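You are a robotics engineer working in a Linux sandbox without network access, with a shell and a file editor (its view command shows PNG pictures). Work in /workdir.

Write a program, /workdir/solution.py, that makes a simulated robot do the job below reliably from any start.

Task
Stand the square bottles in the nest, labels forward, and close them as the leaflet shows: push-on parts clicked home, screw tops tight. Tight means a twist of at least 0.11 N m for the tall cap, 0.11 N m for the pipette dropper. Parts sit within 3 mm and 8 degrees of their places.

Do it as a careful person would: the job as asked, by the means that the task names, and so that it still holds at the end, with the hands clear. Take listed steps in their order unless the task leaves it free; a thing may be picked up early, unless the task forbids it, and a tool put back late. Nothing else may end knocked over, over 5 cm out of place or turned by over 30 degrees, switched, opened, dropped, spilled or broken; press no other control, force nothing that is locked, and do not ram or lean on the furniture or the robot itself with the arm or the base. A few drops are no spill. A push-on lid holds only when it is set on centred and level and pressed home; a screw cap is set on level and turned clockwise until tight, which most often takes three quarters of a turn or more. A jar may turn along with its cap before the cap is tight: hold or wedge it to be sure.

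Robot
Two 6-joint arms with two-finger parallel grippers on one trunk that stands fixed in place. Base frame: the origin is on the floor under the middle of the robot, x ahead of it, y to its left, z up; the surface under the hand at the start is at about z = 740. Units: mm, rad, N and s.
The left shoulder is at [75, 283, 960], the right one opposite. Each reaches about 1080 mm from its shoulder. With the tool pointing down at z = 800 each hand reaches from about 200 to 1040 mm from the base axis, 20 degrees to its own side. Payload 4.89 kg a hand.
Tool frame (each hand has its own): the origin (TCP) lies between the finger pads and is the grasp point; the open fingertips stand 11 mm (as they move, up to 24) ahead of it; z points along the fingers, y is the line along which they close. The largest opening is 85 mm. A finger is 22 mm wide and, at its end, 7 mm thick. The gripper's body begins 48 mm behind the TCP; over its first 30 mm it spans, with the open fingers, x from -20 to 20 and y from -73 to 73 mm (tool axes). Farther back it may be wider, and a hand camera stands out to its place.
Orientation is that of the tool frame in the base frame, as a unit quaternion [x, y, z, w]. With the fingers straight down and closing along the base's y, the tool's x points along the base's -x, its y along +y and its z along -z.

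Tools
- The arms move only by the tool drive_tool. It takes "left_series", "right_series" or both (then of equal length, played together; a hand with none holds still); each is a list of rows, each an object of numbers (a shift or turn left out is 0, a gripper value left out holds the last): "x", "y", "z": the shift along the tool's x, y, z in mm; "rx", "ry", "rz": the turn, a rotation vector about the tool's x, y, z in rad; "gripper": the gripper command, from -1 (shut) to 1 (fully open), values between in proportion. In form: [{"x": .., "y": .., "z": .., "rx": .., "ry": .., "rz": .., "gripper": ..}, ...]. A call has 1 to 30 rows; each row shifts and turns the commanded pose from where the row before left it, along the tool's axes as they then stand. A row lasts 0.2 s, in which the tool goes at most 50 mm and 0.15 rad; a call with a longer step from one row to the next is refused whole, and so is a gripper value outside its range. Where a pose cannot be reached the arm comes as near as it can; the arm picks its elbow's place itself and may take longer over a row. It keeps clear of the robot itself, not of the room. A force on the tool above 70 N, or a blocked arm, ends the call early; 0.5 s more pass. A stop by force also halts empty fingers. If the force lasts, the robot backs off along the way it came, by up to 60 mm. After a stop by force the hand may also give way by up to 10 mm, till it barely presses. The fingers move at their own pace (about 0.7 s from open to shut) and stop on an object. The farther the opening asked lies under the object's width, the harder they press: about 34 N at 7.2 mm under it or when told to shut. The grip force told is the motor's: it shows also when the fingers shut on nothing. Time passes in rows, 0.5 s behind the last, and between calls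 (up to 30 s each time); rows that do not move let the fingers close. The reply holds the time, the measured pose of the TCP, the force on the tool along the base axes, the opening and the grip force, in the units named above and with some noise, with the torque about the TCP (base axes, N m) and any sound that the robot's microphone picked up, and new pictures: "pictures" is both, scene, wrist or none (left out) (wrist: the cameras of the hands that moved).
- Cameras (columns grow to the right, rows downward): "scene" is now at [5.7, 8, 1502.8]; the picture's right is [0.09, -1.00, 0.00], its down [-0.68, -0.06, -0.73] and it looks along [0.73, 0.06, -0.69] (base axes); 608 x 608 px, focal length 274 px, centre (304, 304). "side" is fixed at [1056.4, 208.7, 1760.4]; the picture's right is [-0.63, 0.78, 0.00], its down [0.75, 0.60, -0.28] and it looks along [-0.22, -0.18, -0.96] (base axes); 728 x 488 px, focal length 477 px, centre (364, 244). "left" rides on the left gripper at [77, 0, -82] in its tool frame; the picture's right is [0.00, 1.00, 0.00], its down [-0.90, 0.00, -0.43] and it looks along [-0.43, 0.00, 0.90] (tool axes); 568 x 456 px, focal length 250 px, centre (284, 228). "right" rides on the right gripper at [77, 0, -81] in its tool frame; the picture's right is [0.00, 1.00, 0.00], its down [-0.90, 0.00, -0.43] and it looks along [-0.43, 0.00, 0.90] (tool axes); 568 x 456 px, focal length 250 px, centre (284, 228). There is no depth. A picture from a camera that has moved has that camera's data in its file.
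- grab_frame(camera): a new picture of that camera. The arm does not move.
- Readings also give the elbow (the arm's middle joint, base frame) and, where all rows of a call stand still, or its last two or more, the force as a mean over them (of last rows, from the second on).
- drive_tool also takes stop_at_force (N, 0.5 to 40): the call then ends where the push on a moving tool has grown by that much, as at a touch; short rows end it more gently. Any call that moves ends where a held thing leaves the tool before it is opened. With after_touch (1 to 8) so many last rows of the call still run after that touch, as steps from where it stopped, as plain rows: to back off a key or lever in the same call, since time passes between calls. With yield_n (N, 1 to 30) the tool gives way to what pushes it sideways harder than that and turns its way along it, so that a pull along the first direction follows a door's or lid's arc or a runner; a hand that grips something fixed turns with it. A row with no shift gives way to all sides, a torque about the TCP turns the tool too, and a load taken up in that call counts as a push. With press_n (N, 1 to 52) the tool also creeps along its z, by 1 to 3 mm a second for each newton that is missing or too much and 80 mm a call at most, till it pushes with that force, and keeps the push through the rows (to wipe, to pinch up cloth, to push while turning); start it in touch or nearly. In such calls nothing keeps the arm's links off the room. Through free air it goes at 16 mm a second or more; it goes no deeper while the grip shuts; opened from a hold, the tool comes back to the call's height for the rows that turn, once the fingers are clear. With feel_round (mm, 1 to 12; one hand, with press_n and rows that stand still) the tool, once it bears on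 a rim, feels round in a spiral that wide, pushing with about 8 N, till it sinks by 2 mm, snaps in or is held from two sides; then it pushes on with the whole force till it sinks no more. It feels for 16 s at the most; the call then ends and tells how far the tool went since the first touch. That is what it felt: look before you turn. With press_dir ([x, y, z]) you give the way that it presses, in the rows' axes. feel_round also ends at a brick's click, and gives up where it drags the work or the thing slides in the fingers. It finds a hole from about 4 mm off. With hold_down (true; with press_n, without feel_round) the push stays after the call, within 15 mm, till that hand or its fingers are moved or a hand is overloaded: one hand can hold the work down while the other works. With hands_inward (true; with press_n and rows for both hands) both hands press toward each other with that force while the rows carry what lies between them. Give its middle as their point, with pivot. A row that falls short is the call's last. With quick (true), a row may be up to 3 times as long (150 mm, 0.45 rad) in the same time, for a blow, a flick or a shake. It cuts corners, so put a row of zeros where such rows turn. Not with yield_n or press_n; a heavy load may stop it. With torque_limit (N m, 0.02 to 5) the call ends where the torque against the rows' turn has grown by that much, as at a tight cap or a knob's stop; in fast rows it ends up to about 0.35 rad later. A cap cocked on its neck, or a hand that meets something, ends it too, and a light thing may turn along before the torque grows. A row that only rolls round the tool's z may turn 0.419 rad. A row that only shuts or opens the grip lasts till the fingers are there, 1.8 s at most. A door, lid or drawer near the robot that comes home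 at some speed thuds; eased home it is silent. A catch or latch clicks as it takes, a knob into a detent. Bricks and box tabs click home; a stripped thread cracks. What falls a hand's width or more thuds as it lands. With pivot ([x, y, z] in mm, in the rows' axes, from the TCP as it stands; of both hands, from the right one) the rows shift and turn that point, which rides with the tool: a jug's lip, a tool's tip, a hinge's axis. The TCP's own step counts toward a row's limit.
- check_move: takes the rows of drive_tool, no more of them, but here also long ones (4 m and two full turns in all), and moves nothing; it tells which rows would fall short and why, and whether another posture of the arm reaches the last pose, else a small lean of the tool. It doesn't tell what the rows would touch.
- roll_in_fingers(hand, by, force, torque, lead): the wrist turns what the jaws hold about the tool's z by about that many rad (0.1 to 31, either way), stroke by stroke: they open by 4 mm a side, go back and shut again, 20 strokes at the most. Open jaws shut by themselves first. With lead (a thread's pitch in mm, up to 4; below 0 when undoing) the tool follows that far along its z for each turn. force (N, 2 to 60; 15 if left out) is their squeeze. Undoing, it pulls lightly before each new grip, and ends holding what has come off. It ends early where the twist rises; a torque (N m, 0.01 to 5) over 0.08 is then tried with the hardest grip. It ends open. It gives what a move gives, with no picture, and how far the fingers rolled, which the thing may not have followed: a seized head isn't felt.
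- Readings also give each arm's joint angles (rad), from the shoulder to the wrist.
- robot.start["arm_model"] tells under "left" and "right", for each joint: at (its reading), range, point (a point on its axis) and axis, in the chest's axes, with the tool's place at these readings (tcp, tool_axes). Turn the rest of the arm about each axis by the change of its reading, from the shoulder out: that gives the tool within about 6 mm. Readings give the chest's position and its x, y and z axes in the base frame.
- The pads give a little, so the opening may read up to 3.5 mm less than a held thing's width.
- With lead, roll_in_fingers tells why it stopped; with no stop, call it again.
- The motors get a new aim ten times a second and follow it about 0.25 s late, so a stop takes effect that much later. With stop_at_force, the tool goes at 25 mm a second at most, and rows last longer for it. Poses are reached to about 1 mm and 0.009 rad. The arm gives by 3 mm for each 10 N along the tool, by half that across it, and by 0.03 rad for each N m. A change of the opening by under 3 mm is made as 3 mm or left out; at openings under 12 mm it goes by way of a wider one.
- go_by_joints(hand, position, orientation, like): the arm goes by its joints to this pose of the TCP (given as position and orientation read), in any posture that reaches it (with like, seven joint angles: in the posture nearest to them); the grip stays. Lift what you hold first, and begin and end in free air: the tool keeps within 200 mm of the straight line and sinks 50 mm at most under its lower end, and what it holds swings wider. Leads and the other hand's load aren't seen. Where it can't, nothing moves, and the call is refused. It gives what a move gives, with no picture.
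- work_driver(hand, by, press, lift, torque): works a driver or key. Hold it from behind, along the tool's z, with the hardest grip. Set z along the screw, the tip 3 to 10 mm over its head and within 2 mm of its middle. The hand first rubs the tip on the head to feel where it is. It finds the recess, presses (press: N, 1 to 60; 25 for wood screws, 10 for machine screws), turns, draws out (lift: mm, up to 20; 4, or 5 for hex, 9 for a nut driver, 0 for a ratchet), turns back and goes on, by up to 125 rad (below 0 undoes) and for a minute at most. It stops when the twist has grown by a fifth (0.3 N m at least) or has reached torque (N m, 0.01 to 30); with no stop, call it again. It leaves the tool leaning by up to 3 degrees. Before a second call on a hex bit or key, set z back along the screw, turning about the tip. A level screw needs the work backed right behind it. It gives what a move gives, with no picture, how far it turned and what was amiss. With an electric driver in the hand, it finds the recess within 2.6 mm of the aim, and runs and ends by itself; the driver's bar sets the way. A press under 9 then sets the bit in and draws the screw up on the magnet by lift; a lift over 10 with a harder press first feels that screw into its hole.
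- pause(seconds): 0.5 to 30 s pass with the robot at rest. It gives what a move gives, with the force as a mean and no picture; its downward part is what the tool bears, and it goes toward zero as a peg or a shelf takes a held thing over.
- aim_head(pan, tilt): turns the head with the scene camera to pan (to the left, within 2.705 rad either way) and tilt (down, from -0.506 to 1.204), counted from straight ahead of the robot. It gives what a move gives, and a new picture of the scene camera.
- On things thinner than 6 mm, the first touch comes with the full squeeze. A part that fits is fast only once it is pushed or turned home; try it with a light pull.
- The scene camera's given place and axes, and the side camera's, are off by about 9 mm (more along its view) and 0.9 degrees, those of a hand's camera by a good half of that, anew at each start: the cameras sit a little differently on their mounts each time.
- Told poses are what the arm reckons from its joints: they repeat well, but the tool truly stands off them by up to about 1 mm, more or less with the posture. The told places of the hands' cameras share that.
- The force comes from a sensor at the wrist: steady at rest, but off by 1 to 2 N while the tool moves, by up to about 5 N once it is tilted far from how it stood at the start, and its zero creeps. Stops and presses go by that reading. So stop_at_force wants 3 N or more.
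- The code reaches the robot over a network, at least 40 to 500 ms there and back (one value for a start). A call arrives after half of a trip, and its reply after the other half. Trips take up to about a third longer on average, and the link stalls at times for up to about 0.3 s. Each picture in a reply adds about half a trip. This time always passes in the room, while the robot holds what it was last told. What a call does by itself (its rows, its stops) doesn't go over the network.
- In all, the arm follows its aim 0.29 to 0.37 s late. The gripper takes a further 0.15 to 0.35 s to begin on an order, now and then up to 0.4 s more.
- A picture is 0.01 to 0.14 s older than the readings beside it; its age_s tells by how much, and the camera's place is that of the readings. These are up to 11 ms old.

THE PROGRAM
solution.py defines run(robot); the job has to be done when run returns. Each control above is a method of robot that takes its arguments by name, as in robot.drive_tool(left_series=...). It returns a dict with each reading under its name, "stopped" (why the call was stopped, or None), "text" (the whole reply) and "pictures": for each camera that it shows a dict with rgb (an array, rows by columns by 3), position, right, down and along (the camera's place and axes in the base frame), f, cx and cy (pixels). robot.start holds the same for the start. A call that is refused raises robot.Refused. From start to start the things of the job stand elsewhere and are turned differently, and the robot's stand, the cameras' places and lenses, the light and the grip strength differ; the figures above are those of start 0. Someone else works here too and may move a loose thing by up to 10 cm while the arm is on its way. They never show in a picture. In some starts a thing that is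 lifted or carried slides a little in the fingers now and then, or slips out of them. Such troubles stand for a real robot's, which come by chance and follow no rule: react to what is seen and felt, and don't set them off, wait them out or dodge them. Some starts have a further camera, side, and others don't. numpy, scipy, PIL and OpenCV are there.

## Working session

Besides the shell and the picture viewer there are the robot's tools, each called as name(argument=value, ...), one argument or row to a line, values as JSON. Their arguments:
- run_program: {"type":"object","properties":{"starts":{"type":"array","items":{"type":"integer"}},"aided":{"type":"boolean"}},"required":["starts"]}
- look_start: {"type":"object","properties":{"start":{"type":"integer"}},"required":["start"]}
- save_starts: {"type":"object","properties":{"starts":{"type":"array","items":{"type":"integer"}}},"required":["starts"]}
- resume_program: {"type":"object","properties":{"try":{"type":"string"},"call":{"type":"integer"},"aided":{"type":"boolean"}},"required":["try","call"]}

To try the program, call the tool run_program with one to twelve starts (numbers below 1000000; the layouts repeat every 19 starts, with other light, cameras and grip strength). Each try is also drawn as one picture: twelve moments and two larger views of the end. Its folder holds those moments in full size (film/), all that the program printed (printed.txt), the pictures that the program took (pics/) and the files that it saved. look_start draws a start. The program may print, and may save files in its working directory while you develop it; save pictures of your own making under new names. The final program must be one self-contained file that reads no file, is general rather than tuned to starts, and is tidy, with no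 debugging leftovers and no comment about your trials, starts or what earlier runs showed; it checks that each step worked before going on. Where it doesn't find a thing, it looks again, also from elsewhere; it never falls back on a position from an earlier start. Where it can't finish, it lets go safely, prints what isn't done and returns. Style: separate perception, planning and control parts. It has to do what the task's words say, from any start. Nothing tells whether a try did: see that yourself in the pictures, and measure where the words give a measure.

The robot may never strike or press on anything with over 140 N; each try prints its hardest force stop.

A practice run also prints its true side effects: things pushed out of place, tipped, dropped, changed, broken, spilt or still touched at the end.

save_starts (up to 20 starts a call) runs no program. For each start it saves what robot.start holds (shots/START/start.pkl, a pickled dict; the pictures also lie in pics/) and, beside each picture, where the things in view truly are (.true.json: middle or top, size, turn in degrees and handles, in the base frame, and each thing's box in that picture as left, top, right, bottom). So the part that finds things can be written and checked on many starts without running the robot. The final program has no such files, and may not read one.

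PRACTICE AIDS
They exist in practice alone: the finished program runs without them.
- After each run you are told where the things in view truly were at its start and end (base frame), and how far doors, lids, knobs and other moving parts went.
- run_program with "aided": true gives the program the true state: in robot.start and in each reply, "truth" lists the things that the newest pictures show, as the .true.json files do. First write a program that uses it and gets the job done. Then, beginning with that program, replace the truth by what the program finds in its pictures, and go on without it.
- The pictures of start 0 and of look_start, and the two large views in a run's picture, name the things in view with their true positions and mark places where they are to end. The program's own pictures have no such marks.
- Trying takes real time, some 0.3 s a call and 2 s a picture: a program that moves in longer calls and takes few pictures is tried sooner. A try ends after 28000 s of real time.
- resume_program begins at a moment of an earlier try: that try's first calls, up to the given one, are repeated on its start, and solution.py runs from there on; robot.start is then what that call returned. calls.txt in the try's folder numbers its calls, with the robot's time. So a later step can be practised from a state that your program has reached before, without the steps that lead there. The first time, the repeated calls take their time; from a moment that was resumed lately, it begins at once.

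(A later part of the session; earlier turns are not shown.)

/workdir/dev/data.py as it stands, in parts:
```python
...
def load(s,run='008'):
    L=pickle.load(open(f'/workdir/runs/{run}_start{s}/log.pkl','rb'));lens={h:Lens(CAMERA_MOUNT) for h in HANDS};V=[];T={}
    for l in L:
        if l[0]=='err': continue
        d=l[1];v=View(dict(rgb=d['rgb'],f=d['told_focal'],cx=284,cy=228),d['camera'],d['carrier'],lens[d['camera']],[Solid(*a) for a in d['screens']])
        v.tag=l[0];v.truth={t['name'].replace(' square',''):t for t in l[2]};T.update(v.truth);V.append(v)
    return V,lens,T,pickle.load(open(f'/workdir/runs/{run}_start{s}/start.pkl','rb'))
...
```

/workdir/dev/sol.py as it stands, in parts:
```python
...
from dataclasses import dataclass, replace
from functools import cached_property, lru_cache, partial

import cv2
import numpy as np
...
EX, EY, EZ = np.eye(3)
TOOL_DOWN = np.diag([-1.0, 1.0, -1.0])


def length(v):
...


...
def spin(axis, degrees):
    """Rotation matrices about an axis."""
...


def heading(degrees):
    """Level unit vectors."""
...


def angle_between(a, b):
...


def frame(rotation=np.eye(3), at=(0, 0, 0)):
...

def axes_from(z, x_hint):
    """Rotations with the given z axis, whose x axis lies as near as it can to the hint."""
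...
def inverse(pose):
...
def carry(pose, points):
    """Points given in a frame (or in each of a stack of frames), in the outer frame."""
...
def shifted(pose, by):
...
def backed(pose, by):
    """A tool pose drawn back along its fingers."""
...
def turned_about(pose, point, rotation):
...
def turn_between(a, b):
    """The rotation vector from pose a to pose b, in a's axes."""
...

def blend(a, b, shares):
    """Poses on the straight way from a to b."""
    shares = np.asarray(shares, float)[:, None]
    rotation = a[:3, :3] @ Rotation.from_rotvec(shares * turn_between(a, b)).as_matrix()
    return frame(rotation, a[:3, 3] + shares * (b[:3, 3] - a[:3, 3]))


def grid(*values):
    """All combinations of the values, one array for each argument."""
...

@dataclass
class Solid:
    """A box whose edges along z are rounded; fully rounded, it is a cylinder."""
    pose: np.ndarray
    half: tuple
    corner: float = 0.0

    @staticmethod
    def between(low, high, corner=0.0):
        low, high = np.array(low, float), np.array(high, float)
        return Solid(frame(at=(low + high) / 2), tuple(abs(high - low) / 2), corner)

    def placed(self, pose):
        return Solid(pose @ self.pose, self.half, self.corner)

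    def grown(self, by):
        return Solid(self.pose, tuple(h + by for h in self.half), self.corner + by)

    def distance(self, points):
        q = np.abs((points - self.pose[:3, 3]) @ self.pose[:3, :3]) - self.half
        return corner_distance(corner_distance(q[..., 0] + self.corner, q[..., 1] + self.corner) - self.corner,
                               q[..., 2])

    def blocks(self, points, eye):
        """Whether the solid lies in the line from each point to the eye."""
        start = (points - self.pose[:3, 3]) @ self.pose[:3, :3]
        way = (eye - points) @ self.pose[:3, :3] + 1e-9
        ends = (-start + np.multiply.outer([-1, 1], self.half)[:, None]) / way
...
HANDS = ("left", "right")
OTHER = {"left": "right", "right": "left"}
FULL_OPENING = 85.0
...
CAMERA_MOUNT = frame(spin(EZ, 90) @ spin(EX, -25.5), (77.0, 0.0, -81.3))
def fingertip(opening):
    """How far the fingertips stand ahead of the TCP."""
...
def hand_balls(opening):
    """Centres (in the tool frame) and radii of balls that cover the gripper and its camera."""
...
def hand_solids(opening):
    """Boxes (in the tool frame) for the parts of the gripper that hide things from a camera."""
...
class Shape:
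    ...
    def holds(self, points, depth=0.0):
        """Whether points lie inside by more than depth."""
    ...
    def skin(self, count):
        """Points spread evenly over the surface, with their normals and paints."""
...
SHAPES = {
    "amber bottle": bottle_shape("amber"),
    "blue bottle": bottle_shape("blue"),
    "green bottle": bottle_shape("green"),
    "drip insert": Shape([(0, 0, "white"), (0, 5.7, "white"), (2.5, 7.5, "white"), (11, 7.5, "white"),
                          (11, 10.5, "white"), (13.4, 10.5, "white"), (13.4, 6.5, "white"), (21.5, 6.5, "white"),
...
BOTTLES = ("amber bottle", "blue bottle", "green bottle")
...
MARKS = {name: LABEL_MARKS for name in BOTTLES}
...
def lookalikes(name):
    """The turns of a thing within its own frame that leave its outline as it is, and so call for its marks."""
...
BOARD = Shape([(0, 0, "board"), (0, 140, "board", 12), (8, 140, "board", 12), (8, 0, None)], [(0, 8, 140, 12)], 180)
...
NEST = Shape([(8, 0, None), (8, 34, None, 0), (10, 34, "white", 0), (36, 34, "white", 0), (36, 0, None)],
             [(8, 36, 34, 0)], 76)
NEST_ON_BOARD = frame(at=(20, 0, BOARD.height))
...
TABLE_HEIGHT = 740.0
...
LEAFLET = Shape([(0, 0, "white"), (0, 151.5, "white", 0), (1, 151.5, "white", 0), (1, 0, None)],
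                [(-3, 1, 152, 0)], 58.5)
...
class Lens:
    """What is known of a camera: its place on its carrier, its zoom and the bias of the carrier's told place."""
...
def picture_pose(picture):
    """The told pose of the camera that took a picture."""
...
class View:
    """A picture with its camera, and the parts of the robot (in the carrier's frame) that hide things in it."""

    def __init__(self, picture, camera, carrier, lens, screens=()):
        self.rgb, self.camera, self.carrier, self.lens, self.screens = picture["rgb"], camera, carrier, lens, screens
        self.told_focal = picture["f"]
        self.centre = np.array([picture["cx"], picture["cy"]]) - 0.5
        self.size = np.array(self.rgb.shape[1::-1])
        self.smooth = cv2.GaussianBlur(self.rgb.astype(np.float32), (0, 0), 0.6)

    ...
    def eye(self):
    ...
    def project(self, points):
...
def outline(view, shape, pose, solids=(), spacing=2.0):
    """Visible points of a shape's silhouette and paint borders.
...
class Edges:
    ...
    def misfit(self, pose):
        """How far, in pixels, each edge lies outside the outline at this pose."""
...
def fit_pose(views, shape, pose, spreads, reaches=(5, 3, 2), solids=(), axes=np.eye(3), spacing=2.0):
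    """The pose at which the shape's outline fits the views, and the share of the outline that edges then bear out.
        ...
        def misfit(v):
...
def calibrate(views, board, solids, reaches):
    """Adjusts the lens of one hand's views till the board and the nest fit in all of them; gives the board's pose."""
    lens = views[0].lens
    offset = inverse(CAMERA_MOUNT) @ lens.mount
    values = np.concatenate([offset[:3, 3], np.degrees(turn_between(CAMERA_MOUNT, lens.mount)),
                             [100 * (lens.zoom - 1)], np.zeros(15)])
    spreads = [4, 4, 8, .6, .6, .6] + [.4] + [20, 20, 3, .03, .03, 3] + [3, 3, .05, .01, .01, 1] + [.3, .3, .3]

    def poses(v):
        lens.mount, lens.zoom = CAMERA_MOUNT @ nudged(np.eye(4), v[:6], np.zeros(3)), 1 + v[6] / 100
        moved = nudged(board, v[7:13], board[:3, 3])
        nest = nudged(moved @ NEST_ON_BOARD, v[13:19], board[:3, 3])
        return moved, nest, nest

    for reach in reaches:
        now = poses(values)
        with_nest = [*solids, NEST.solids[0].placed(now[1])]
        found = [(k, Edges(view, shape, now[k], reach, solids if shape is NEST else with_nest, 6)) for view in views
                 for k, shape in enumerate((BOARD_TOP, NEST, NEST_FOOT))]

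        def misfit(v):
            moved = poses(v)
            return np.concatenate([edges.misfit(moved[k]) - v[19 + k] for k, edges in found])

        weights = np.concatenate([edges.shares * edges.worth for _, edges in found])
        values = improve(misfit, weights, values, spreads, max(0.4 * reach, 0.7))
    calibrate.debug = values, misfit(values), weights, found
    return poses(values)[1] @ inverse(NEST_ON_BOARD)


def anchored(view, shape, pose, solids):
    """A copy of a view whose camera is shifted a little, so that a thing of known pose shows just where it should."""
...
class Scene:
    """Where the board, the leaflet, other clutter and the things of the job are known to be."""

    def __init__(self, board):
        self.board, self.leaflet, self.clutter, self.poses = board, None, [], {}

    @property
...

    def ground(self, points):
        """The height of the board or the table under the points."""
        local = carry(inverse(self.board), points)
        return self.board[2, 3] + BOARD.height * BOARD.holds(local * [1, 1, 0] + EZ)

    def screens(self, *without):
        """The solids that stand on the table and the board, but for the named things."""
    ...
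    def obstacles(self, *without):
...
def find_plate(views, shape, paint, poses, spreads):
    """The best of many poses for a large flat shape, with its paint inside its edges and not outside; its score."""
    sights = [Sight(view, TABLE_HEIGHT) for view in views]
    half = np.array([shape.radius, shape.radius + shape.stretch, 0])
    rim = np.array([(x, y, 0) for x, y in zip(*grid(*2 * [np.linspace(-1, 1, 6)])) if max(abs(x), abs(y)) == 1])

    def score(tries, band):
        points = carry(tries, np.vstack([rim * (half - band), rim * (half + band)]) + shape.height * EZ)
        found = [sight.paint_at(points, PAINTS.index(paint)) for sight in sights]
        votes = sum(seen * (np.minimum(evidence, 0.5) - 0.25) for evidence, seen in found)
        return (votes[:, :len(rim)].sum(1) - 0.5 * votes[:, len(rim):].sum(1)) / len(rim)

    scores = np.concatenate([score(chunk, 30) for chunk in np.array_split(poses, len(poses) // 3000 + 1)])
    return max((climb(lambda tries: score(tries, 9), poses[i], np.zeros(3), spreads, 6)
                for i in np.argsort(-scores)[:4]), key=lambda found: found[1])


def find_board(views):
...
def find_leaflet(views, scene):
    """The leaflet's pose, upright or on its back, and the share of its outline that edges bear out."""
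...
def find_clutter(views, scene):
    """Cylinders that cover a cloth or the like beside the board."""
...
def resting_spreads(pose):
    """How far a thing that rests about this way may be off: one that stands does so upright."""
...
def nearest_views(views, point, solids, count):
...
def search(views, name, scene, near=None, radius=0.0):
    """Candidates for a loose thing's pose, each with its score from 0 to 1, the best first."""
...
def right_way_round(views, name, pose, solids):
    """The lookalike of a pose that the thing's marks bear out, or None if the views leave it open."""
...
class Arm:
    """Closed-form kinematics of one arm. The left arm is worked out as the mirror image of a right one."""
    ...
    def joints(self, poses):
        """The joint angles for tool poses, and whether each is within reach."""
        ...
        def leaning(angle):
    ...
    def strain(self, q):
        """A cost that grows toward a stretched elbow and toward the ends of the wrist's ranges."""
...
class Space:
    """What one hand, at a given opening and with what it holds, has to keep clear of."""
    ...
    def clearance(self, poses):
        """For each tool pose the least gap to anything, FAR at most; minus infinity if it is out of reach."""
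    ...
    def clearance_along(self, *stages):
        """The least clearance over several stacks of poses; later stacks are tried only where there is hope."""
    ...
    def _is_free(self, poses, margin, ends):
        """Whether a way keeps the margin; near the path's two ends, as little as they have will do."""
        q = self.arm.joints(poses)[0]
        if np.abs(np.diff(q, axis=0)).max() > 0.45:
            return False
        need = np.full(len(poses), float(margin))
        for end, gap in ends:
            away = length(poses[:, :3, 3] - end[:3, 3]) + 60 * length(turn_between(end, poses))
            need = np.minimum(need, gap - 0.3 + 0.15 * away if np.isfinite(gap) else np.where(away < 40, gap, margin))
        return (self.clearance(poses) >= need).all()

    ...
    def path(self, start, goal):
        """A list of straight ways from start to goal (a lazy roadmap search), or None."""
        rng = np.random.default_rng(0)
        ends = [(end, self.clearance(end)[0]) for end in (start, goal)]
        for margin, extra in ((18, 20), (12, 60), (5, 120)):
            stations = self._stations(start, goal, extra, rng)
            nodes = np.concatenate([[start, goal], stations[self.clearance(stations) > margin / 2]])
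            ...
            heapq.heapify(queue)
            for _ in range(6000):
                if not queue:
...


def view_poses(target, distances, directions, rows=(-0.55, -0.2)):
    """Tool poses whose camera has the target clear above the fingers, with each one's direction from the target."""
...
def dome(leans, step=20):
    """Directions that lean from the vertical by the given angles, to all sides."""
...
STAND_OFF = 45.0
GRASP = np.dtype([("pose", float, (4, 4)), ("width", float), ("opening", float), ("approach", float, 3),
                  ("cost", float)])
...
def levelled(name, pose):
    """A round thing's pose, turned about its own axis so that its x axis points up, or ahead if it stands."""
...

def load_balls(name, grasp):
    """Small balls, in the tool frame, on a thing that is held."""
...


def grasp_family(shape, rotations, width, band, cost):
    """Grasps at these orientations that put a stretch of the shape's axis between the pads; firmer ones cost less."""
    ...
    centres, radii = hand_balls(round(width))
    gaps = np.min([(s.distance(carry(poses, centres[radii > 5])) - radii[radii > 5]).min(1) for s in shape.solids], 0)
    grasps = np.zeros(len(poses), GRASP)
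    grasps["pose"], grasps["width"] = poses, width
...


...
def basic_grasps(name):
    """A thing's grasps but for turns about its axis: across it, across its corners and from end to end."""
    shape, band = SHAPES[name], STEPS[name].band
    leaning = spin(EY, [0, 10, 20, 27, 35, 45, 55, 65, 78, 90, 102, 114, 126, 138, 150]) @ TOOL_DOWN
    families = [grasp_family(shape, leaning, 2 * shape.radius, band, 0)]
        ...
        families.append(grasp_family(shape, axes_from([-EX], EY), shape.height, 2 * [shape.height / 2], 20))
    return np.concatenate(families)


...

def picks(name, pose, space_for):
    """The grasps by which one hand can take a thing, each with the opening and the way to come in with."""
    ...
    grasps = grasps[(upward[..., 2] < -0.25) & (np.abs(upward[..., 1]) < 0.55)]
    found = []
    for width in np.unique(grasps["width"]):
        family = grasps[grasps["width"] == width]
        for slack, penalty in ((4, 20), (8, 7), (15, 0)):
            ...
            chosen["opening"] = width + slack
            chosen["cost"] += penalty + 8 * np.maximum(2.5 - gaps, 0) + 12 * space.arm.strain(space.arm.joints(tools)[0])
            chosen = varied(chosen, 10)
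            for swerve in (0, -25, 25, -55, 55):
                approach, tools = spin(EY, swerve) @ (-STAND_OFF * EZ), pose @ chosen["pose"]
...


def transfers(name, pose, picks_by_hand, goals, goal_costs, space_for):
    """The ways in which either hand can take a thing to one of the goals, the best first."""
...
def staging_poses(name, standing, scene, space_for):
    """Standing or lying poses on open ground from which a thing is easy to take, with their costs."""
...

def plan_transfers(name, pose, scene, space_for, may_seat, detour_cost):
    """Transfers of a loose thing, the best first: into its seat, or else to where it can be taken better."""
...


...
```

resume_program(
  try="014_start4",
  call=220,
)

```text
start 4: the program ran to its end; ended at 789 s after 7 calls; force stops 0; side effects: closure cap is still touched; picture: runs/015_start4/film.png
truly, at the start (base frame, mm): amber square bottle middle [849.0, -263.0, 791.0], turned -112.0 degrees; blue square bottle middle [762.0, -230.0, 791.0], turned -156.0 degrees; green square bottle middle [644.0, -239.0, 791.0], turned 95.0 degrees; drip insert middle [892.0, 110.0, 750.0], turned -141.0 degrees; tall cap middle [853.0, 279.0, 764.0], turned 86.0 degrees; pour spout middle [784.0, 139.0, 761.0], turned -100.0 degrees; dust cap middle [697.0, 219.0, 755.0], turned -24.0 degrees; pipette dropper middle [580.0, 266.0, 762.0], turned -20.0 degrees; cheesecloth middle [670.0, -509.0, 768.0], its own corners [[686.0, -491.0, 749.0], [727.0, -401.0, 744.0], [694.0, -574.0, 770.0], [630.0, -658.0, 741.0]], 21% lying open; closure trial leaflet middle [443.0, -36.0, 873.0], turned 89.0 degrees; bottle nest middle [740.0, -10.0, 766.0], turned 90.0 degrees; closure trial board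 middle [720.0, -10.0, 770.0], turned 90.0 degrees; marker pen middle [500.0, 560.0, 909.0], turned -170.0 degrees
truly, at the end (base frame, mm): amber square bottle middle [740.0, -85.0, 805.0], turned 93.0 degrees; blue square bottle middle [741.0, -10.0, 805.0], turned 91.0 degrees; green square bottle middle [741.0, 65.0, 805.0], turned 89.0 degrees; drip insert middle [740.0, -85.0, 851.0], turned -158.0 degrees; tall cap middle [741.0, -85.0, 861.0], turned 73.0 degrees; pour spout middle [784.0, 139.0, 761.0], turned -100.0 degrees; dust cap middle [697.0, 219.0, 755.0], turned -24.0 degrees; pipette dropper middle [580.0, 266.0, 762.0], turned -20.0 degrees; bottle nest middle [740.0, -10.0, 766.0], turned 90.0 degrees; closure trial board middle [720.0, -10.0, 770.0], turned 90.0 degrees; closure trial leaflet middle [441.0, -39.0, 873.0], turned 90.0 degrees; cheesecloth middle [670.0, -509.0, 768.0], its own corners [[686.0, -491.0, 749.0], [727.0, -401.0, 744.0], [694.0, -574.0, 770.0], [630.0, -658.0, 741.0]], 21% lying open
truly, parts that move: stapler arm turns from 0 (shut) to 9 (open) degrees: -0 at the start, -0 to -0 on the way, -0 at the end
#221 roll 0.15: [740.97 -84.25 873.1 ] F [-0.4  0.3 -0.2] w 43.7 | fingers rolled: 7.592 strokes: 5 stopped: the twist at the wrist rose to the torque asked for
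#222 roll 0.25: [740.77 -84.15 873.1 ] F [0.2 0.  0.3] w 42.8 | fingers rolled: 0.244 strokes: 2 stopped: the twist at the wrist rose to the torque asked for
#223 roll 0.35: [740.87 -84.25 873.2 ] F [-0.3  0.6  0.2] w 43.1 | fingers rolled: 0.122 strokes: 2 stopped: the twist at the wrist rose to the torque asked for
#224 roll 0.5: [740.87 -84.55 873.3 ] F [ 0.4  0.9 -0.1] w 44.0 | fingers rolled: 0.157 strokes: 2 stopped: the twist at the wrist rose to the torque asked for
#225 roll 0.7: [741.17 -84.65 873.1 ] F [-0.7  0.2  0.2] w 44.0 | fingers rolled: 0.908 strokes: 2 stopped: the twist at the wrist rose to the torque asked for
#226 roll 1.0: [740.47 -85.25 873.3 ] F [-0.3  0.3 -0.4] w 43.1 | fingers rolled: 3.002 strokes: 2
#227 roll 1.5: [741.17 -84.75 882.3 ] F [-0.1  0.6 -0.2] w 29.1 | fingers rolled: -8.203 strokes: 3 stopped: it has come off its thread and is still held
['chest axes', 'head pan, tilt', 'hardest press of base, trunk or arm so far', 'fingers rolled', 'strokes', 'pictures']
```

```bash
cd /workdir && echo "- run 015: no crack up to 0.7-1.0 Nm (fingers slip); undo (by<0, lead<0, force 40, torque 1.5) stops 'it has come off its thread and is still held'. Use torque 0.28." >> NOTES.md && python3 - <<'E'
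p='src/b_models.py';s=open(p).read()
a=s.index("@dataclass\nclass Step:")
s=s[:a]+'''@dataclass
class Step:
    """How one thing goes into its place. Heights are in the thing's own frame, the seat in its base's."""
    base: str
    seat: tuple
    entry: float        # how far above its seat it begins to overlap its base
    rest: float         # how far above its seat it rests before it is fastened
    band: tuple         # the heights between which it is gripped
    spare: tuple = ()   # the width and the heights of another part, by which it can be moved
    fastening: str = ""
    ledge: tuple = ()   # the height on which the fingertips press it home, and their opening for that
    after: tuple = ()   # what has to be in place first, apart from its base


# The steps in the leaflet's order.
STEPS = {
    "amber bottle": Step("nest", (0, -75, 14), 22, 0, (30, 59), (21.4, 71, 86)),
    "blue bottle": Step("nest", (0, 0, 14), 22, 0, (30, 59), (21.4, 71, 86)),
    "green bottle": Step("nest", (0, 75, 14), 22, 0, (30, 59), (21.4, 71, 86)),
    "drip insert": Step("amber bottle", (0, 0, 75.4), 11, 1.7, (11, 13.4), (), "push", (26, 0)),
    "tall cap": Step("amber bottle", (0, 0, 72.5), 29, 4, (2, 32), (), "screw", after=("drip insert",)),
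    "pour spout": Step("blue bottle", (0, 0, 70.2), 16, 1.7, (16, 26), (8, 32, 50), "push", (26, 15)),
    "dust cap": Step("pour spout", (0, 0, 45.4), 15, 1.7, (0, 17.5), (), "push", (19, 0)),
    "pipette dropper": Step("green bottle", (0, 0, 22.5), 64, 4, (51, 70), (14, 74, 88), "screw"),
}
THREAD_PITCH, TIGHTENING_TORQUE = 3.2, 0.28
'''
open(p,'w').write(s)

p='src/c3_fitting.py';s=open(p).read()
s=s.replace("    calibrate.debug = values, misfit(values), weights, found\n","")
s+='''

def fit_held(views, shape, tool, pose, solids):
    """The pose of a thing between the pads, where it may have slid or swung, and the support for it."""
    across, pads = tool[:3, 1], carry(tool, 12 * EZ)

    def fit(start, reaches):
        return fit_pose(views, shape, start, [4, 1, 4, 3, 15, 3], reaches, solids, tool[:3, :3])

    def starts(swings, slides):
        return [shifted(turned_about(pose, pads, spin(across, swing)), tool[:3, :3] @ (x, 0, z))
                for swing, x, z in zip(*grid(swings, slides, slides))]

    best = max((fit(start, (7, 4, 2, 2)) for start in starts((0, -15, 15), [0])), key=SECOND)
    if best[1] < 0.5:
        rough = sorted((fit(start, (9, 5)) for start in starts(range(-80, 81, 20), (-9, 0, 9))), key=SECOND)
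        best = max([best] + [fit(start, (7, 4, 2, 2)) for start, _ in rough[-6:]], key=SECOND)
    return best
'''
open(p,'w').write(s)

p='src/a_geometry.py';s=open(p).read()
s=s.replace("from functools import cached_property, lru_cache, partial\n","from functools import cached_property, lru_cache, partial\nfrom operator import itemgetter\n").replace("TOOL_DOWN = np.diag([-1.0, 1.0, -1.0])\n","TOOL_DOWN = np.diag([-1.0, 1.0, -1.0])\nSECOND = itemgetter(1)\n")
s=s.replace('''def blend(a, b''','''def distance_between(a, b):
    """How far apart two poses are, a radian counting as 60 mm."""
    return length((a - b)[..., :3, 3]) + 60 * length(turn_between(a, b))


def blend(a, b''')
open(p,'w').write(s)

p='src/c4_search.py';s=open(p).read()
s=s.replace('''    def __init__(self, board):
        self.board, self.leaflet, self.clutter, self.poses = board, None, [], {}
''','''    def __init__(self):
        self.board, self.leaflet, self.clutter, self.poses = None, None, [], {}
''')
s=s.replace('''    def ground(self, points):
        """The height of the board or the table under the points."""
        local = carry(inverse(self.board), points)
        return self.board[2, 3] + BOARD.height * BOARD.holds(local * [1, 1, 0] + EZ)
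''','''    def ground(self, points):
        """The height of the table, the board or the nest under the points."""
        local = carry(inverse(self.board), points) * [1, 1, 0]
        on_nest = NEST.holds(local - NEST_ON_BOARD[0, 3] * EX + 20 * EZ)
        return self.board[2, 3] + BOARD.height * BOARD.holds(local + EZ) + NEST.height * on_nest
''')
s=s.replace("key=lambda found: found[1])","key=SECOND)")
open(p,'w').write(s)

p='src/d1_paths.py';s=open(p).read()
s=s.replace("away = length(poses[:, :3, 3] - end[:3, 3]) + 60 * length(turn_between(end, poses))","away = distance_between(end, poses)")
s=s.replace("for _ in range(6000):","for _ in range(2500):")
open(p,'w').write(s)

p='src/d2_grasps.py';s=open(p).read()
s=s.replace('''def load_balls(''','''def aligned(name, pose, earlier):
    """A round thing's pose, turned about its own axis to agree with an earlier one."""
    return pose if name in BOTTLES else frame(axes_from(pose[:3, 2], earlier[:3, 0]), pose[:3, 3])


def load_balls(''')
s=s.replace('''across it, across its corners and from end to end."""
    shape, band = SHAPES[name], STEPS[name].band
''','''across it, across its corners and from end to end."""
    shape, band, spare = SHAPES[name], STEPS[name].band, STEPS[name].spare
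''')
s=s.replace('''    return np.concatenate(families)
''','''    if spare:
        families.append(grasp_family(shape, leaning[[0, 4, 7, 9]], spare[0], spare[1:], 80))
    return np.concatenate(families)
''')
s=s.replace('''    gaps = np.min([(s.distance(carry(poses, centres[radii > 5])) - radii[radii > 5]).min(1) for s in shape.solids], 0)
''','''    gaps = np.min([(s.distance(carry(poses, centres)) - radii + 1.3 * (radii < 5)).min(1) for s in shape.solids], 0)
''')
s=s.replace("def picks(name, pose, space_for):","def picks(name, pose, space_for, failed):")
s=s.replace('''    found = []
    for width in np.unique(grasps["width"]):
        family =''','''    for tool in failed:
        grasps["cost"] += np.clip(50 - 1.5 * distance_between(tool, pose @ grasps["pose"]), 0, None)
    found = [grasps[:0]]
    for width in np.unique(grasps["width"]):
        family =''')
s=s.replace('''            chosen["cost"] += penalty + 8 * np.maximum(2.5 - gaps, 0) + 12 * space.arm.strain(space.arm.joints(tools)[0])
''','''            chosen["cost"] += penalty + 8 * np.maximum(2.5 - gaps, 0)
            chosen["cost"] += 12 * space.arm.strain(space.arm.joints(tools)[0])
''')
a=s.index("def plan_transfers(")
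s=s[:a]+'''def ways_into_seat(name, pose, picks_by_hand, scene, space_for):
    """Transfers into a thing's seat. A push-on part may be let go a little short of it."""
    turn, short = grid([0] if name in BOTTLES else range(0, 360, 15), (0, 3, 6) if STEPS[name].ledge else [0])
    across = {hand: grasps[np.abs(grasps["width"] - 2 * SHAPES[name].radius) < 3]
              for hand, grasps in picks_by_hand.items()}
    seats = scene.seat(name) @ frame(spin(EZ, turn), short[:, None] * EZ)
    return [replace(plan, final=True) for plan in transfers(name, pose, across, seats, 2 * short, space_for)]


def ways_to_ground(name, pose, picks_by_hand, scene, space_for, extra, to_beat=np.inf):
    """Transfers to open ground, at an extra cost. A bottle is stood up if it can be; all else is laid down."""
    found = []
    for standing in [True, False] if name in BOTTLES else [False, True] if name in MARKS else [False]:
        if min([plan.cost for plan in found] + [to_beat]) > extra:
            goals, costs = staging_poses(name, standing, scene, space_for)
            if name in BOTTLES and not standing:
                goals = goals @ inverse(max(lookalikes(name), key=lambda turn: (pose @ turn)[2, 0]))
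            if len(goals):
                found += transfers(name, pose, picks_by_hand, goals, costs + extra, space_for)
        extra += 60 if name in BOTTLES else 200
    return sorted(found, key=lambda plan: plan.cost)


def plan_transfers(name, pose, scene, space_for, may_seat, detour_cost, failed=()):
    """Transfers of a loose thing, the best first: into its seat, or else to where it can be taken better.

    Grasps near the tool poses that have failed before cost more.
    """
    by_hand = {hand: picks(name, pose, partial(space_for, hand), failed) for hand in HANDS}
    found = ways_into_seat(name, pose, by_hand, scene, space_for) if may_seat else []
    found += ways_to_ground(name, pose, by_hand, scene, space_for, detour_cost, found[0].cost if found else np.inf)
    return sorted(found, key=lambda plan: plan.cost)


def poses_from_above(point, space, all_round):
    """Upright tool poses at a point, the best first, with their costs. The wrist may have to turn all round."""
    tools = frame(spin(EZ, np.arange(0, 360, 15)) @ TOOL_DOWN, point)
    q, gaps = space.arm.joints(tools)[0], space.clearance_along(tools, backed(tools, STAND_OFF))
    costs = 2 * np.abs(q[:, 5]) + 12 * space.arm.strain(q) + np.clip(12 - gaps, 0, None) - 3 * q[:, 2]
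    if all_round:
        costs += 5 * np.clip(5 - gaps[np.isfinite(gaps)].min(initial=5), 0, None)
    return [(tools[i], costs[i]) for i in np.argsort(costs) if gaps[i] > 0]
'''
open(p,'w').write(s)
E
cat > src/e_control.py <<'E'
# ======================================================================================================
# Control: the robot's calls
# ======================================================================================================

class Trouble(Exception):
    """A step did not go as planned."""


class Rig:
    """The robot's arms, grippers and cameras, worked by poses in the base frame."""

    ROW_LIMIT = 30
    GIVE = 0.5  # how far the aim lies beyond a tool that presses, for each newton

    def __init__(self, robot):
        self.robot, self.reply, self.clicks = robot, robot.start, 0
        self.arms = {hand: Arm(hand, robot.start) for hand in HANDS}
        self.lenses = {hand: Lens(CAMERA_MOUNT) for hand in HANDS}
        self._aims = {hand: self._told(hand) for hand in HANDS}

    def _call(self, control, **arguments):
        try:
            reply = getattr(self.robot, control)(**arguments)
        except self.robot.Refused as refusal:
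            raise Trouble(f"the robot refused: {refusal}") from refusal
        self.clicks += any(sound in str(reply.get("heard")) for sound in ("snap", "click"))
        return reply

    def _told(self, hand):
        return frame(Rotation.from_quat(self.reply[hand + "_orientation"]).as_matrix(), self.reply[hand + "_position"])

    def _reckon(self, hand, slack=0.0):
        """Sets a hand's aim to where it stands, as far as the two differ by more than the arm's usual error."""
        told, aim = self._told(hand), self._aims[hand]
        rotation = (told if length(turn_between(told, aim)) > 0.018 else aim)[:3, :3]
        self._aims[hand] = frame(rotation, (told if length((told - aim)[:3, 3]) > slack else aim)[:3, 3])

    def pose(self, hand):
        return shifted(self._told(hand), self.lenses[hand].bias)

    def aim(self, hand):
        """The pose that the hand was last told to take."""
        return shifted(self._aims[hand], self.lenses[hand].bias)

    def opening(self, hand):
        return self.reply[hand + "_grip_width"]

    def balls(self, hand, later=()):
        """Balls that cover an arm and its hand as they stand, and as they will at some later tool poses."""
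        tools = np.array([self.pose(hand), *later])
        q = self.arms[hand].joints(tools)[0]
        q[0] = np.delete(self.reply[hand + "_joint angles"], 2)
        (links, link_radii), (centres, radii) = self.arms[hand].balls(q), hand_balls(round(self.opening(hand)))
        return (np.concatenate([links, carry(tools, centres[::-3])], 1).reshape(-1, 3),
                np.tile(np.concatenate([link_radii, radii[::-3] + 8]), len(tools)))

    def view(self, hand):
        """A new picture from a hand that is at rest."""
        picture = self._call("grab_frame", camera=hand)["pictures"][hand]
        carrier = frame(picture_pose(picture)[:3, :3] @ CAMERA_MOUNT[:3, :3].T, self._told(hand)[:3, 3])
        other = inverse(self.pose(hand)) @ self.pose(OTHER[hand])
        screens = hand_solids(self.opening(hand)) + [s.placed(other) for s in hand_solids(self.opening(OTHER[hand]))]
        return View(picture, carrier, self.lenses[hand], screens)

    def head_view(self, aim=None):
        """The head's picture from the start, or a new one at a pan and a tilt."""
        reply = self._call("aim_head", pan=aim[0], tilt=aim[1]) if aim else self.robot.start
        picture = reply["pictures"]["scene"]
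        return View(picture, np.eye(4), Lens(picture_pose(picture)))

    def grip(self, hand, opening):
        """Drives the fingers to an opening, by way of a wider one if it is near; tells the one that they reached."""
        change = abs(opening - self.opening(hand))
        if change > 1:
            openings = [opening + 7, opening] if change < 3.5 else [opening]
            rows = [{"gripper": float(np.clip(2 * value / FULL_OPENING - 1, -1, 1))} for value in openings]
            self.reply = self._call("drive_tool", **{hand + "_series": rows + [{}]})
        return self.opening(hand)

    def drive(self, hand, poses, **options):
        """One call that takes the hand through the poses, a row for each; tells why it stopped, if it did."""
        poses = shifted(np.array(poses), -np.asarray(self.lenses[hand].bias))
        steps = inverse(np.concatenate([[self._aims[hand]], poses[:-1]])) @ poses
        values = np.hstack([steps[:, :3, 3].round(4), Rotation.from_matrix(steps[:, :3, :3]).as_rotvec().round(6)])
        rows = [dict(zip(("x", "y", "z", "rx", "ry", "rz"), map(float, row))) for row in values]
        self.reply = self._call("drive_tool", **{hand + "_series": rows}, **options)
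        self._aims[hand] = poses[-1]
        if self.reply["stopped"]:
            self._reckon(hand)
        return self.reply["stopped"]

    def follow(self, hand, ways, pace=1.0):
        """Runs along straight ways, easing in and out of each, and comes to rest."""
        poses = []
        for way in ways:
            shift, turn = length(np.diff(way[:, :3, 3], axis=0)).max(), length(turn_between(way[:-1], way[1:])).max()
            count = int((len(way) - 1) * max(shift / 30, turn / 0.092) / pace) + 3
            s = np.arange(1, count + 1) / count
            for place in (3 * s ** 2 - 2 * s ** 3) * (len(way) - 1):
                i = min(int(place), len(way) - 2)
                poses.append(blend(way[i], way[i + 1], [place - i])[0])
            poses.append(way[-1])
        poses += [poses[-1]]
        for i in range(0, len(poses), self.ROW_LIMIT):
            if self.drive(hand, poses[i:i + self.ROW_LIMIT]):
                raise Trouble(self.reply["stopped"])
        self._reckon(hand, 3.5)

    def line(self, hand, goal, pace=0.5):
        self.follow(hand, [blend(self.aim(hand), goal, [0, 1])], pace)

    def settle(self, hand, goal, within=0.4):
        """Takes out what the arm has fallen short of a pose by."""
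        for _ in range(2):
            error = inverse(self.pose(hand)) @ goal
            if distance_between(error, np.eye(4)) > 14:
                raise Trouble("the arm did not get there")
            if length(error[:3, 3]) > within:
                self.drive(hand, 3 * [self.aim(hand) @ error])

    def feel(self, hand, shift, force, row=3.0):
        """Moves by a shift till the push on the tool has grown by a force; tells whether it did."""
        count = min(int(length(shift) / row) + 1, self.ROW_LIMIT - 1)
        shares = np.minimum(np.arange(1, count + 2) / count, 1)
        return bool(self.drive(hand, shifted(self.aim(hand), shares[:, None] * shift), stop_at_force=force))

    def press(self, hand, force):
        """Pushes along the fingers with a force, which stays on till the hand moves."""
        self.drive(hand, 12 * [self.aim(hand)], press_n=force)
        self._reckon(hand)
        self._aims[hand] = backed(self._aims[hand], -self.GIVE * self.reply[hand + "_ft_force"][2])

    def screw(self, hand, by, squeeze, torque):
        """Turns what is between the fingers along its thread; tells how far, and whether the torque was reached."""
        self.reply = self._call("roll_in_fingers", hand=hand, by=by, force=squeeze, torque=torque,
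                                lead=float(np.copysign(THREAD_PITCH, by)))
        self._aims[hand] = self._aims[hand] @ frame(axes_from(EZ, self._told(hand)[:3, 0] @ self._aims[hand][:3, :3]))
        self._reckon(hand)
        return self.reply["fingers rolled"], "torque asked" in str(self.reply["stopped"])


class Mover:
    """Moves the hands along paths that keep clear of the scene and of each other."""

    def __init__(self, rig, scene):
        self.rig, self.scene = rig, scene
        self.headroom = 0.0  # kept over the whole table while things on it are not yet found

    def space(self, hand, opening=None, without=(), load=None, alone=False):
        solids = self.scene.obstacles(*without)
        if self.headroom:
            solids.append(Solid.between((-420, -700, 0), (420, 500, self.headroom)).placed(self.scene.board))
        return Space(self.rig.arms[hand], solids, self.rig.opening(hand) if opening is None else opening, load,
                     None if alone else self.rig.balls(OTHER[hand]))

    def go(self, hand, goal, space=None, pace=1.0):
        """Takes a hand to a goal; tells whether there was a free path."""
        if distance_between(self.rig.aim(hand), goal) < 1:
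            return True
        ways = (space or self.space(hand)).path(self.rig.aim(hand), goal)
        trace("go", hand, ways)
        if ways:
            self.rig.follow(hand, ways, pace)
        return bool(ways)

    def reach(self, hand, goal, load=None, pace=1.0):
        """Takes a hand to a goal, with the other one making room if need be."""
        space = self.space(hand, load=load)
        if space.clearance(goal)[0] < 0 or not self.go(hand, goal, space, pace):
            self.park(OTHER[hand])
            if not self.go(hand, goal, self.space(hand, load=load), pace):
                raise Trouble("there is no free path")

    def park(self, hand):
        """Takes a hand up and out to its own side."""
        side = 1 if hand == "left" else -1
        goal = frame(spin(EZ, -60 * side) @ TOOL_DOWN, (560, 520 * side, TABLE_HEIGHT + 380))
        for _ in range(3):
            if distance_between(self.rig.aim(hand), goal) < 20 or self.go(hand, goal):
                return
            self.rig.feel(hand, 20 * (EZ - self.rig.aim(hand)[:3, 2]), 8, 5)
        raise Trouble("the arm has no way out")
E
rm src/f_job.py
cat > src/f1_observer.py <<'E'
# ======================================================================================================
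# Control: looking around
# ======================================================================================================

# Views for the right hand, mirrored for the left: the spot in the board's frame, then the camera's distance, its
# bearing and lean from the spot, and the turn of the fingers' line.
HIGH_VIEWS = [((-20, -190), 420, 0, 0, 80), ((-170, -100), 430, -40, 25, 145)]
LOW_VIEWS = [((20, -20), 260, -30, 25, 150), ((130, -60), 270, -90, 10, 90), ((20, 0), 260, 180, 22, 0),
             ((-60, -200), 270, 60, 20, -70), ((130, -300), 280, 180, 5, 0), ((-70, -300), 280, 0, 10, 140)]
OUTER_VIEWS = [((20, -60), 200, 0, 35, 180), ((240, -90), 260, 180, 25, 0), ((220, -380), 280, 150, 20, -30),
               ((20, -170), 220, -90, 30, 90), ((-200, -380), 280, 30, 10, 180), ((-150, -90), 230, 0, 25, 180)]
SURE = 0.28


@dataclass
class Sighting:
    pose: np.ndarray
    oriented: bool  # whether its marks have shown which way round the thing is
    views: list


class Observer:
    """Moves the cameras about, finds the things in their pictures and keeps the scene up to date."""

    def __init__(self, mover):
        self.mover, self.rig, self.scene = mover, mover.rig, mover.scene
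        self.overviews, self.leads = [], {}

    def look(self, hand, spot, distances, directions, cost_of, without=(), space=None):
        """A view of a spot from the pose that costs least, as far as one is within reach; else None."""
        space, eyes = space or self.mover.space(hand), spot + distances[0] * directions
        directions = directions[~np.any([solid.blocks(eyes, spot) for solid in self.scene.screens(*without)], 0)]
        if not len(directions):
            return None
        poses, toward = view_poses(spot, distances, directions)
        q, within = space.arm.joints(poses)
        poses, toward, q = poses[within], toward[within], q[within]
        costs = (cost_of(poses, toward) + 15 * space.arm.strain(q) + 0.1 * angle_between(poses[:, :3, 2], -EZ)
                 + 0.3 * length((poses @ CAMERA_MOUNT)[:, :3, 3] - spot)
                 + 4 * length(q - space.arm.joints(self.rig.aim(hand))[0]))
        free = (pose for chunk in np.array_split(np.argsort(costs), len(costs) // 300 + 1)
                for pose in poses[chunk][space.clearance(poses[chunk]) > 14][::12])
        if any(self.mover.go(hand, pose, space) for pose in itertools.islice(free, 3)):
            return self.rig.view(hand)
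        return None

    def another_view(self, hand, name, pose, views, bearing=np.zeros(3)):
        """A close view of a thing from as new a side as can be, or from about a given bearing."""
        shape = SHAPES[name]
        spot = shape.middle(pose) if pose[2, 2] < 0.9 or name in BOTTLES else carry(pose, 0.8 * shape.height * EZ)

        def cost_of(_, toward):
            apart = np.min([angle_between(toward, view.eye - spot) for view in views], 0, initial=65)
            return np.abs(angle_between(toward, EZ) - 42) / 2 - 1.5 * apart - 200 * (toward @ bearing).clip(None, 0.7)

        return self.look(hand, spot, np.array([150, 190, 240]) + 0.6 * shape.height, dome([12, 26, 40, 52, 64]),
                         cost_of, [name, STEPS[name].base, *STEPS[name].after, "clutter"])

    def tour(self, hand, stops, headroom):
        """Views from a list of stops, keeping some headroom over the whole table."""
        side, views = 1 if hand == "right" else -1, []
        self.mover.headroom = headroom
        try:
            for (x, y), distance, bearing, lean, turn in stops:
                wanted, fingers = spin(EZ, side * bearing) @ spin(EY, lean) @ EZ, heading(90 + side * turn)

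                def cost_of(poses, toward):
                    return angle_between(toward, wanted) + 0.5 * angle_between(poses[:, :3, 1], fingers)

                views.append(self.look(hand, carry(self.scene.board, (x, side * y, 60)), [distance - 50, distance + 10],
                                       dome([0, 12, 24, 36, 48]), cost_of, [*STEPS, "leaflet", "clutter"]))
            self.mover.park(hand)
        finally:
            self.mover.headroom = 0.0
        return [view for view in views if view]

    def survey(self):
        """Finds the board, the leaflet and the loose things, and calibrates the hands' cameras on the board."""
        rig, scene, views, boards = self.rig, self.scene, {}, {}
        for hand in HANDS:
            rig.line(hand, shifted(rig.aim(hand), max(1, TABLE_HEIGHT + 350 - rig.aim(hand)[2, 3]) * EZ), 1)
            views[hand] = [rig.view(hand)]
        for head in (None, (0.0, 0.85), (0.4, 0.75), (-0.4, 0.75)):
            board, score = find_board([rig.head_view(head), *views["left"], *views["right"]])
            trace("board", board[:3, 3], score)
            if score > 0.1:
                scene.board = board
                break
        else:
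            raise Trouble("the board is not to be seen")
        for hand in HANDS:
            views[hand] += self.tour(hand, HIGH_VIEWS, 270)
            scene.board = calibrate(views[hand], scene.board, [], (14, 10, 6, 3))
        leaflet, support = find_leaflet(views["left"] + views["right"], scene)
        scene.leaflet = leaflet if support > 0.3 else None
        cover = [] if scene.leaflet is None else [solid.placed(leaflet) for solid in LEAFLET.solids]
        for hand in HANDS:
            views[hand] += self.tour(hand, LOW_VIEWS, 98)
            boards[hand] = calibrate(views[hand], scene.board, cover, (6, 3, 2, 2))
        middle = blend(boards["left"], boards["right"], [0.5])[0]
        scene.board = frame(axes_from(EZ, middle[:3, 0]), middle[:3, 3])
        for hand in HANDS:
            rig.lenses[hand].bias = scene.board[:3, 3] - boards[hand][:3, 3]
        trace("survey", scene.board[:3, 3], rig.lenses["left"].bias, "leaflet", leaflet[:3, 3], support)
        self.take_stock(views["left"][1:] + views["right"][1:], STEPS)

    def take_stock(self, views, names):
        """Notes where the views of the whole table suggest that the named things are."""
        self.overviews = views
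        self.scene.clutter = find_clutter(views, self.scene)
        for name in names:
            self.scene.poses.pop(name, None)
        for name in (*BOTTLES, "dust cap", "pipette dropper", "pour spout", "tall cap", "drip insert"):
            if name in names:
                found = search(views, name, self.scene)
                trace("leads", name, found)
                self.leads[name] = [pose for pose, score in found if score > 0.12][:3]
                if self.leads[name]:
                    self.scene.poses[name] = self.leads[name].pop(0)

    def locate(self, name, loose):
        """Finds a loose thing: where it was last seen, where else it seemed to be, or by going over the table."""
        for stops in (None, LOW_VIEWS, OUTER_VIEWS):
            if stops:
                for hand in HANDS:
                    self.mover.park(hand)
                self.take_stock([view for hand in HANDS for view in self.tour(hand, stops, 98)], loose)
            leads = ([self.scene.poses[name]] if name in self.scene.poses else []) + self.leads.pop(name, [])
            for lead in leads:
                sighting = self.inspect(name, lead)
                if sighting:
                    self.scene.poses[name] = sighting.pose
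                    return sighting
        self.scene.poses.pop(name, None)
        return None

    def inspect(self, name, pose):
        """Looks closely at a loose thing that should be about a pose; None if it is not there."""
        shape, views, earlier, sighting = SHAPES[name], [], pose, None
        hands = list(HANDS if pose[1, 3] > 0 else HANDS[::-1])
        self.scene.poses[name] = pose
        while hands and len(views) < (6 if sighting else 4):
            self.mover.park(OTHER[hands[0]])
            view = self.another_view(hands[0], name, pose, views)
            if view is None:
                hands.pop(0)
                continue
            views.append(view)
            best, score = (search(views[-3:], name, self.scene, shape.middle(pose), 130) + [(pose, 0)])[0]
            trace("seen", name, [view], best, score, pose)
            if score > 0.5 * SURE:
                pose = self.scene.poses[name] = best
            elif len(views) > 1:
                break
            if len(nearest_views(views[-3:], shape.middle(pose), [], 2)) > 1 and score > SURE:
                unmoved = name in BOTTLES and length(shape.middle(pose) - shape.middle(earlier)) < 6
                turned = right_way_round(views + int(unmoved) * self.overviews, name, pose, self.scene.screens(name))
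                sighting = Sighting(levelled(name, pose if turned is None else turned), turned is not None, views[-3:])
                if sighting.oriented or name in BOTTLES and pose[2, 2] < 0.9:
                    break
        return sighting

    def recheck(self, name, hand, sighting):
        """The pose of a thing as the hand that is about to take it sees it; None if it is no longer there."""
        shape, pose, view, solids = SHAPES[name], sighting.pose, self.rig.view(hand), self.scene.screens(name)
        seen, _ = fit_pose(sighting.views + [view, view], shape, pose, resting_spreads(pose), (4, 2), solids)
        support = fit_pose([view], shape, seen, 6 * [0.1], (2,), solids)[1]
        moved, better = fit_pose([view], shape, pose, [5, 5, 0.05, 0.2, 0.2, 10], (10, 6, 3, 2), solids)
        if better > support + 0.25:
            seen, support = moved, better - 0.15
        trace("pre", name, [view], seen, support, pose)
        return aligned(name, seen, pose) if support > 0.25 else None

    def measure_held(self, name, hand, grasp, base=None, later=()):
        """Looks, with both hands' cameras, how a thing sits in the fingers; gives the grasp that this makes.

        With a base (a shape and its pose), the thing is measured against that. The hand that looks on keeps clear
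        of the tool poses that the other one is to take later.
        """
        rig, shape, solids = self.rig, SHAPES[name], self.scene.screens()
        tool = rig.pose(hand)
        pose, directions = tool @ inverse(grasp), dome([35, 50, 62, 74, 84])
        spot, points = shape.middle(pose), carry(pose, shape.skin(40)[0])
        cover = solids + [solid.placed(tool) for solid in hand_solids(rig.opening(hand))]
        eyes, points = np.repeat(spot + 200 * directions, len(points), 0), np.tile(points, (len(directions), 1))
        covered = np.any([solid.blocks(points, eyes) for solid in cover], 0).reshape(len(directions), -1).mean(1)

        def cost_of(_, toward):
            return 120 * covered[(toward @ directions.T).argmax(1)] - 70 * np.abs(toward @ tool[:3, 1]).clip(0, 0.75)

        space = self.mover.space(OTHER[hand])
        space.solids += [solid.placed(pose).grown(10) for solid in shape.solids]
        space.other_balls = rig.balls(hand, later)
        other = self.look(OTHER[hand], spot, np.array([135, 175, 230]) + 0.6 * shape.height, directions[covered < 0.7],
                          cost_of, space=space)
        views = [view for view in (other, rig.view(hand)) if view]
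        if base:
            views = [anchored(view, *base, [s.placed(pose).grown(2) for s in shape.solids]) for view in views]
        tool = rig.pose(hand)
        seen, support = fit_held(views, shape, tool, tool @ inverse(grasp), solids)
        trace("held", name, views, seen, support, pose)
        if support < 0.25:
            raise Trouble("it cannot be made out in the fingers")
        return inverse(aligned(name, seen, pose)) @ tool

    def measure_seated(self, name, hand):
        """Looks at a thing that should be in or over its seat, moving the given hand if need be; else None."""
        shape, seat, solids = SHAPES[name], self.scene.seat(name), self.scene.screens(name)
        top = carry(seat, 0.8 * shape.height * EZ)
        near = [h for h in HANDS if length((self.rig.pose(h) @ CAMERA_MOUNT)[:3, 3] - top) < 300]
        views = nearest_views([self.rig.view(h) for h in near], top, self.scene.screens(*STEPS), 2)
        for _ in range(2):
            if len(views) < 2 or angle_between(views[-1].eye - top, views[-2].eye - top) < 30:
                views += filter(None, [self.another_view(hand, name, seat, views)])
        if not views:
            raise Trouble("its seat cannot be seen")
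        pose, support = max((fit_pose(views, shape, shifted(seat, (STEPS[name].rest + rise) * EZ), [2, 2, 3, 4, 4, 4],
                                      (5, 3, 2), solids) for rise in (0, -3, 5, 11, 20)), key=SECOND)
        trace("seated", name, views, pose, support, seat)
        if support < 0.33:
            return None
        if name not in BOTTLES:
            return Sighting(levelled(name, pose), True, views)
        turned = right_way_round(views, name, pose, solids)
        if turned is None:
            views += filter(None, [self.another_view(hand, name, pose, [], seat[:3, 0])])
            turned = right_way_round(views, name, pose, solids)
        return Sighting(pose if turned is None else turned, True, views)
E
cat > src/f2_handler.py <<'E'
# ======================================================================================================
# Control: handling things
# ======================================================================================================

@dataclass
class Hold:
    """A thing in a hand."""
    name: str
    hand: str
    grasp: np.ndarray
    width: float
    origin: np.ndarray  # the tool's pose when it was taken


class Handler:
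    """Takes things, puts them down, sets them in and fastens them."""

    def __init__(self, observer):
        self.observer, self.mover, self.rig, self.scene = observer, observer.mover, observer.rig, observer.scene
        self.hold = None

    def space_for(self, name):
        return partial(self.mover.space, without=[name], alone=True)

    def pick(self, name, plan, sighting):
        """Takes a loose thing and lifts it."""
        rig, hand, pose, waist = self.rig, plan.hand, sighting.pose, SHAPES[name].waist * EZ
        self.mover.park(OTHER[hand])
        rig.grip(hand, plan.opening)
        self.mover.reach(hand, pose @ plan.grasp @ frame(at=plan.approach))
        seen = self.observer.recheck(name, hand, sighting)
        if seen is None:
            raise Trouble("it is no longer where it was")
        turn = spin(EZ, np.degrees(pose[2, :3] @ turn_between(pose, seen)))
        tool = turned_about(pose @ plan.grasp, carry(pose, waist), turn)
        tool = shifted(tool, (carry(seen, waist) - carry(pose, waist)) * [1, 1, 0])
        way_in = -tool[:3, :3] @ plan.approach
        rig.settle(hand, shifted(tool, -way_in), 0.7)
        try:
            self._close_in(plan, tool, way_in)
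        except Trouble:
            rig.grip(hand, plan.opening)
            rig.line(hand, shifted(tool, -way_in))
            raise
        self.hold = Hold(name, hand, inverse(seen) @ rig.pose(hand), rig.opening(hand), rig.pose(hand))
        del self.scene.poses[name]
        in_seat = length((seen - self.scene.seat(name))[:2, 3]) < 8
        rig.line(hand, shifted(rig.aim(hand), (STEPS[name].entry + 8) * EZ if in_seat else 6 * EZ - 0.2 * way_in))

    def _close_in(self, plan, tool, way_in):
        rig, hand = self.rig, plan.hand
        if rig.feel(hand, way_in, 6):
            trace("met", hand, (rig.pose(hand) - tool)[:3, 3])
            if length((rig.pose(hand) - tool)[:3, 3]) > 4:
                raise Trouble("the fingers met something on the way in")
            rig.line(hand, shifted(rig.aim(hand), 0.5 * EZ))
        width = rig.grip(hand, 0)
        trace("shut", hand, (rig.pose(hand) - tool)[:3, 3])
        if not plan.width - 5 < width < plan.width + 2.5:
            raise Trouble("the fingers did not close on it")

    def _carry_to(self, goal):
        """Takes the held thing to a pose."""
        hold = self.hold
        self.mover.reach(hold.hand, goal @ hold.grasp, load_balls(hold.name, hold.grasp), 0.75)
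        if self.rig.opening(hold.hand) < 3:
            raise Trouble("it slipped out of the fingers")

    def _measure(self, base=None, later=()):
        """Measures the grasp anew; tells how far it has changed."""
        hold, before = self.hold, self.hold.grasp
        hold.grasp = self.observer.measure_held(hold.name, hold.hand, before, base, later)
        return distance_between(before, hold.grasp)

    def _replan(self, planner, goal, *arguments):
        """Of the goals that a planner finds for the thing as it is now held, the one that is most like the given."""
        hold, width = self.hold, self.rig.opening(self.hold.hand)
        held = {hold.hand: np.array([(hold.grasp, width, width, np.zeros(3), 0)], GRASP)}
        pose = self.rig.pose(hold.hand) @ inverse(hold.grasp)
        plans = planner(hold.name, pose, held, self.scene, self.space_for(hold.name), *arguments)
        if not plans:
            raise Trouble("it sits askew in the fingers")
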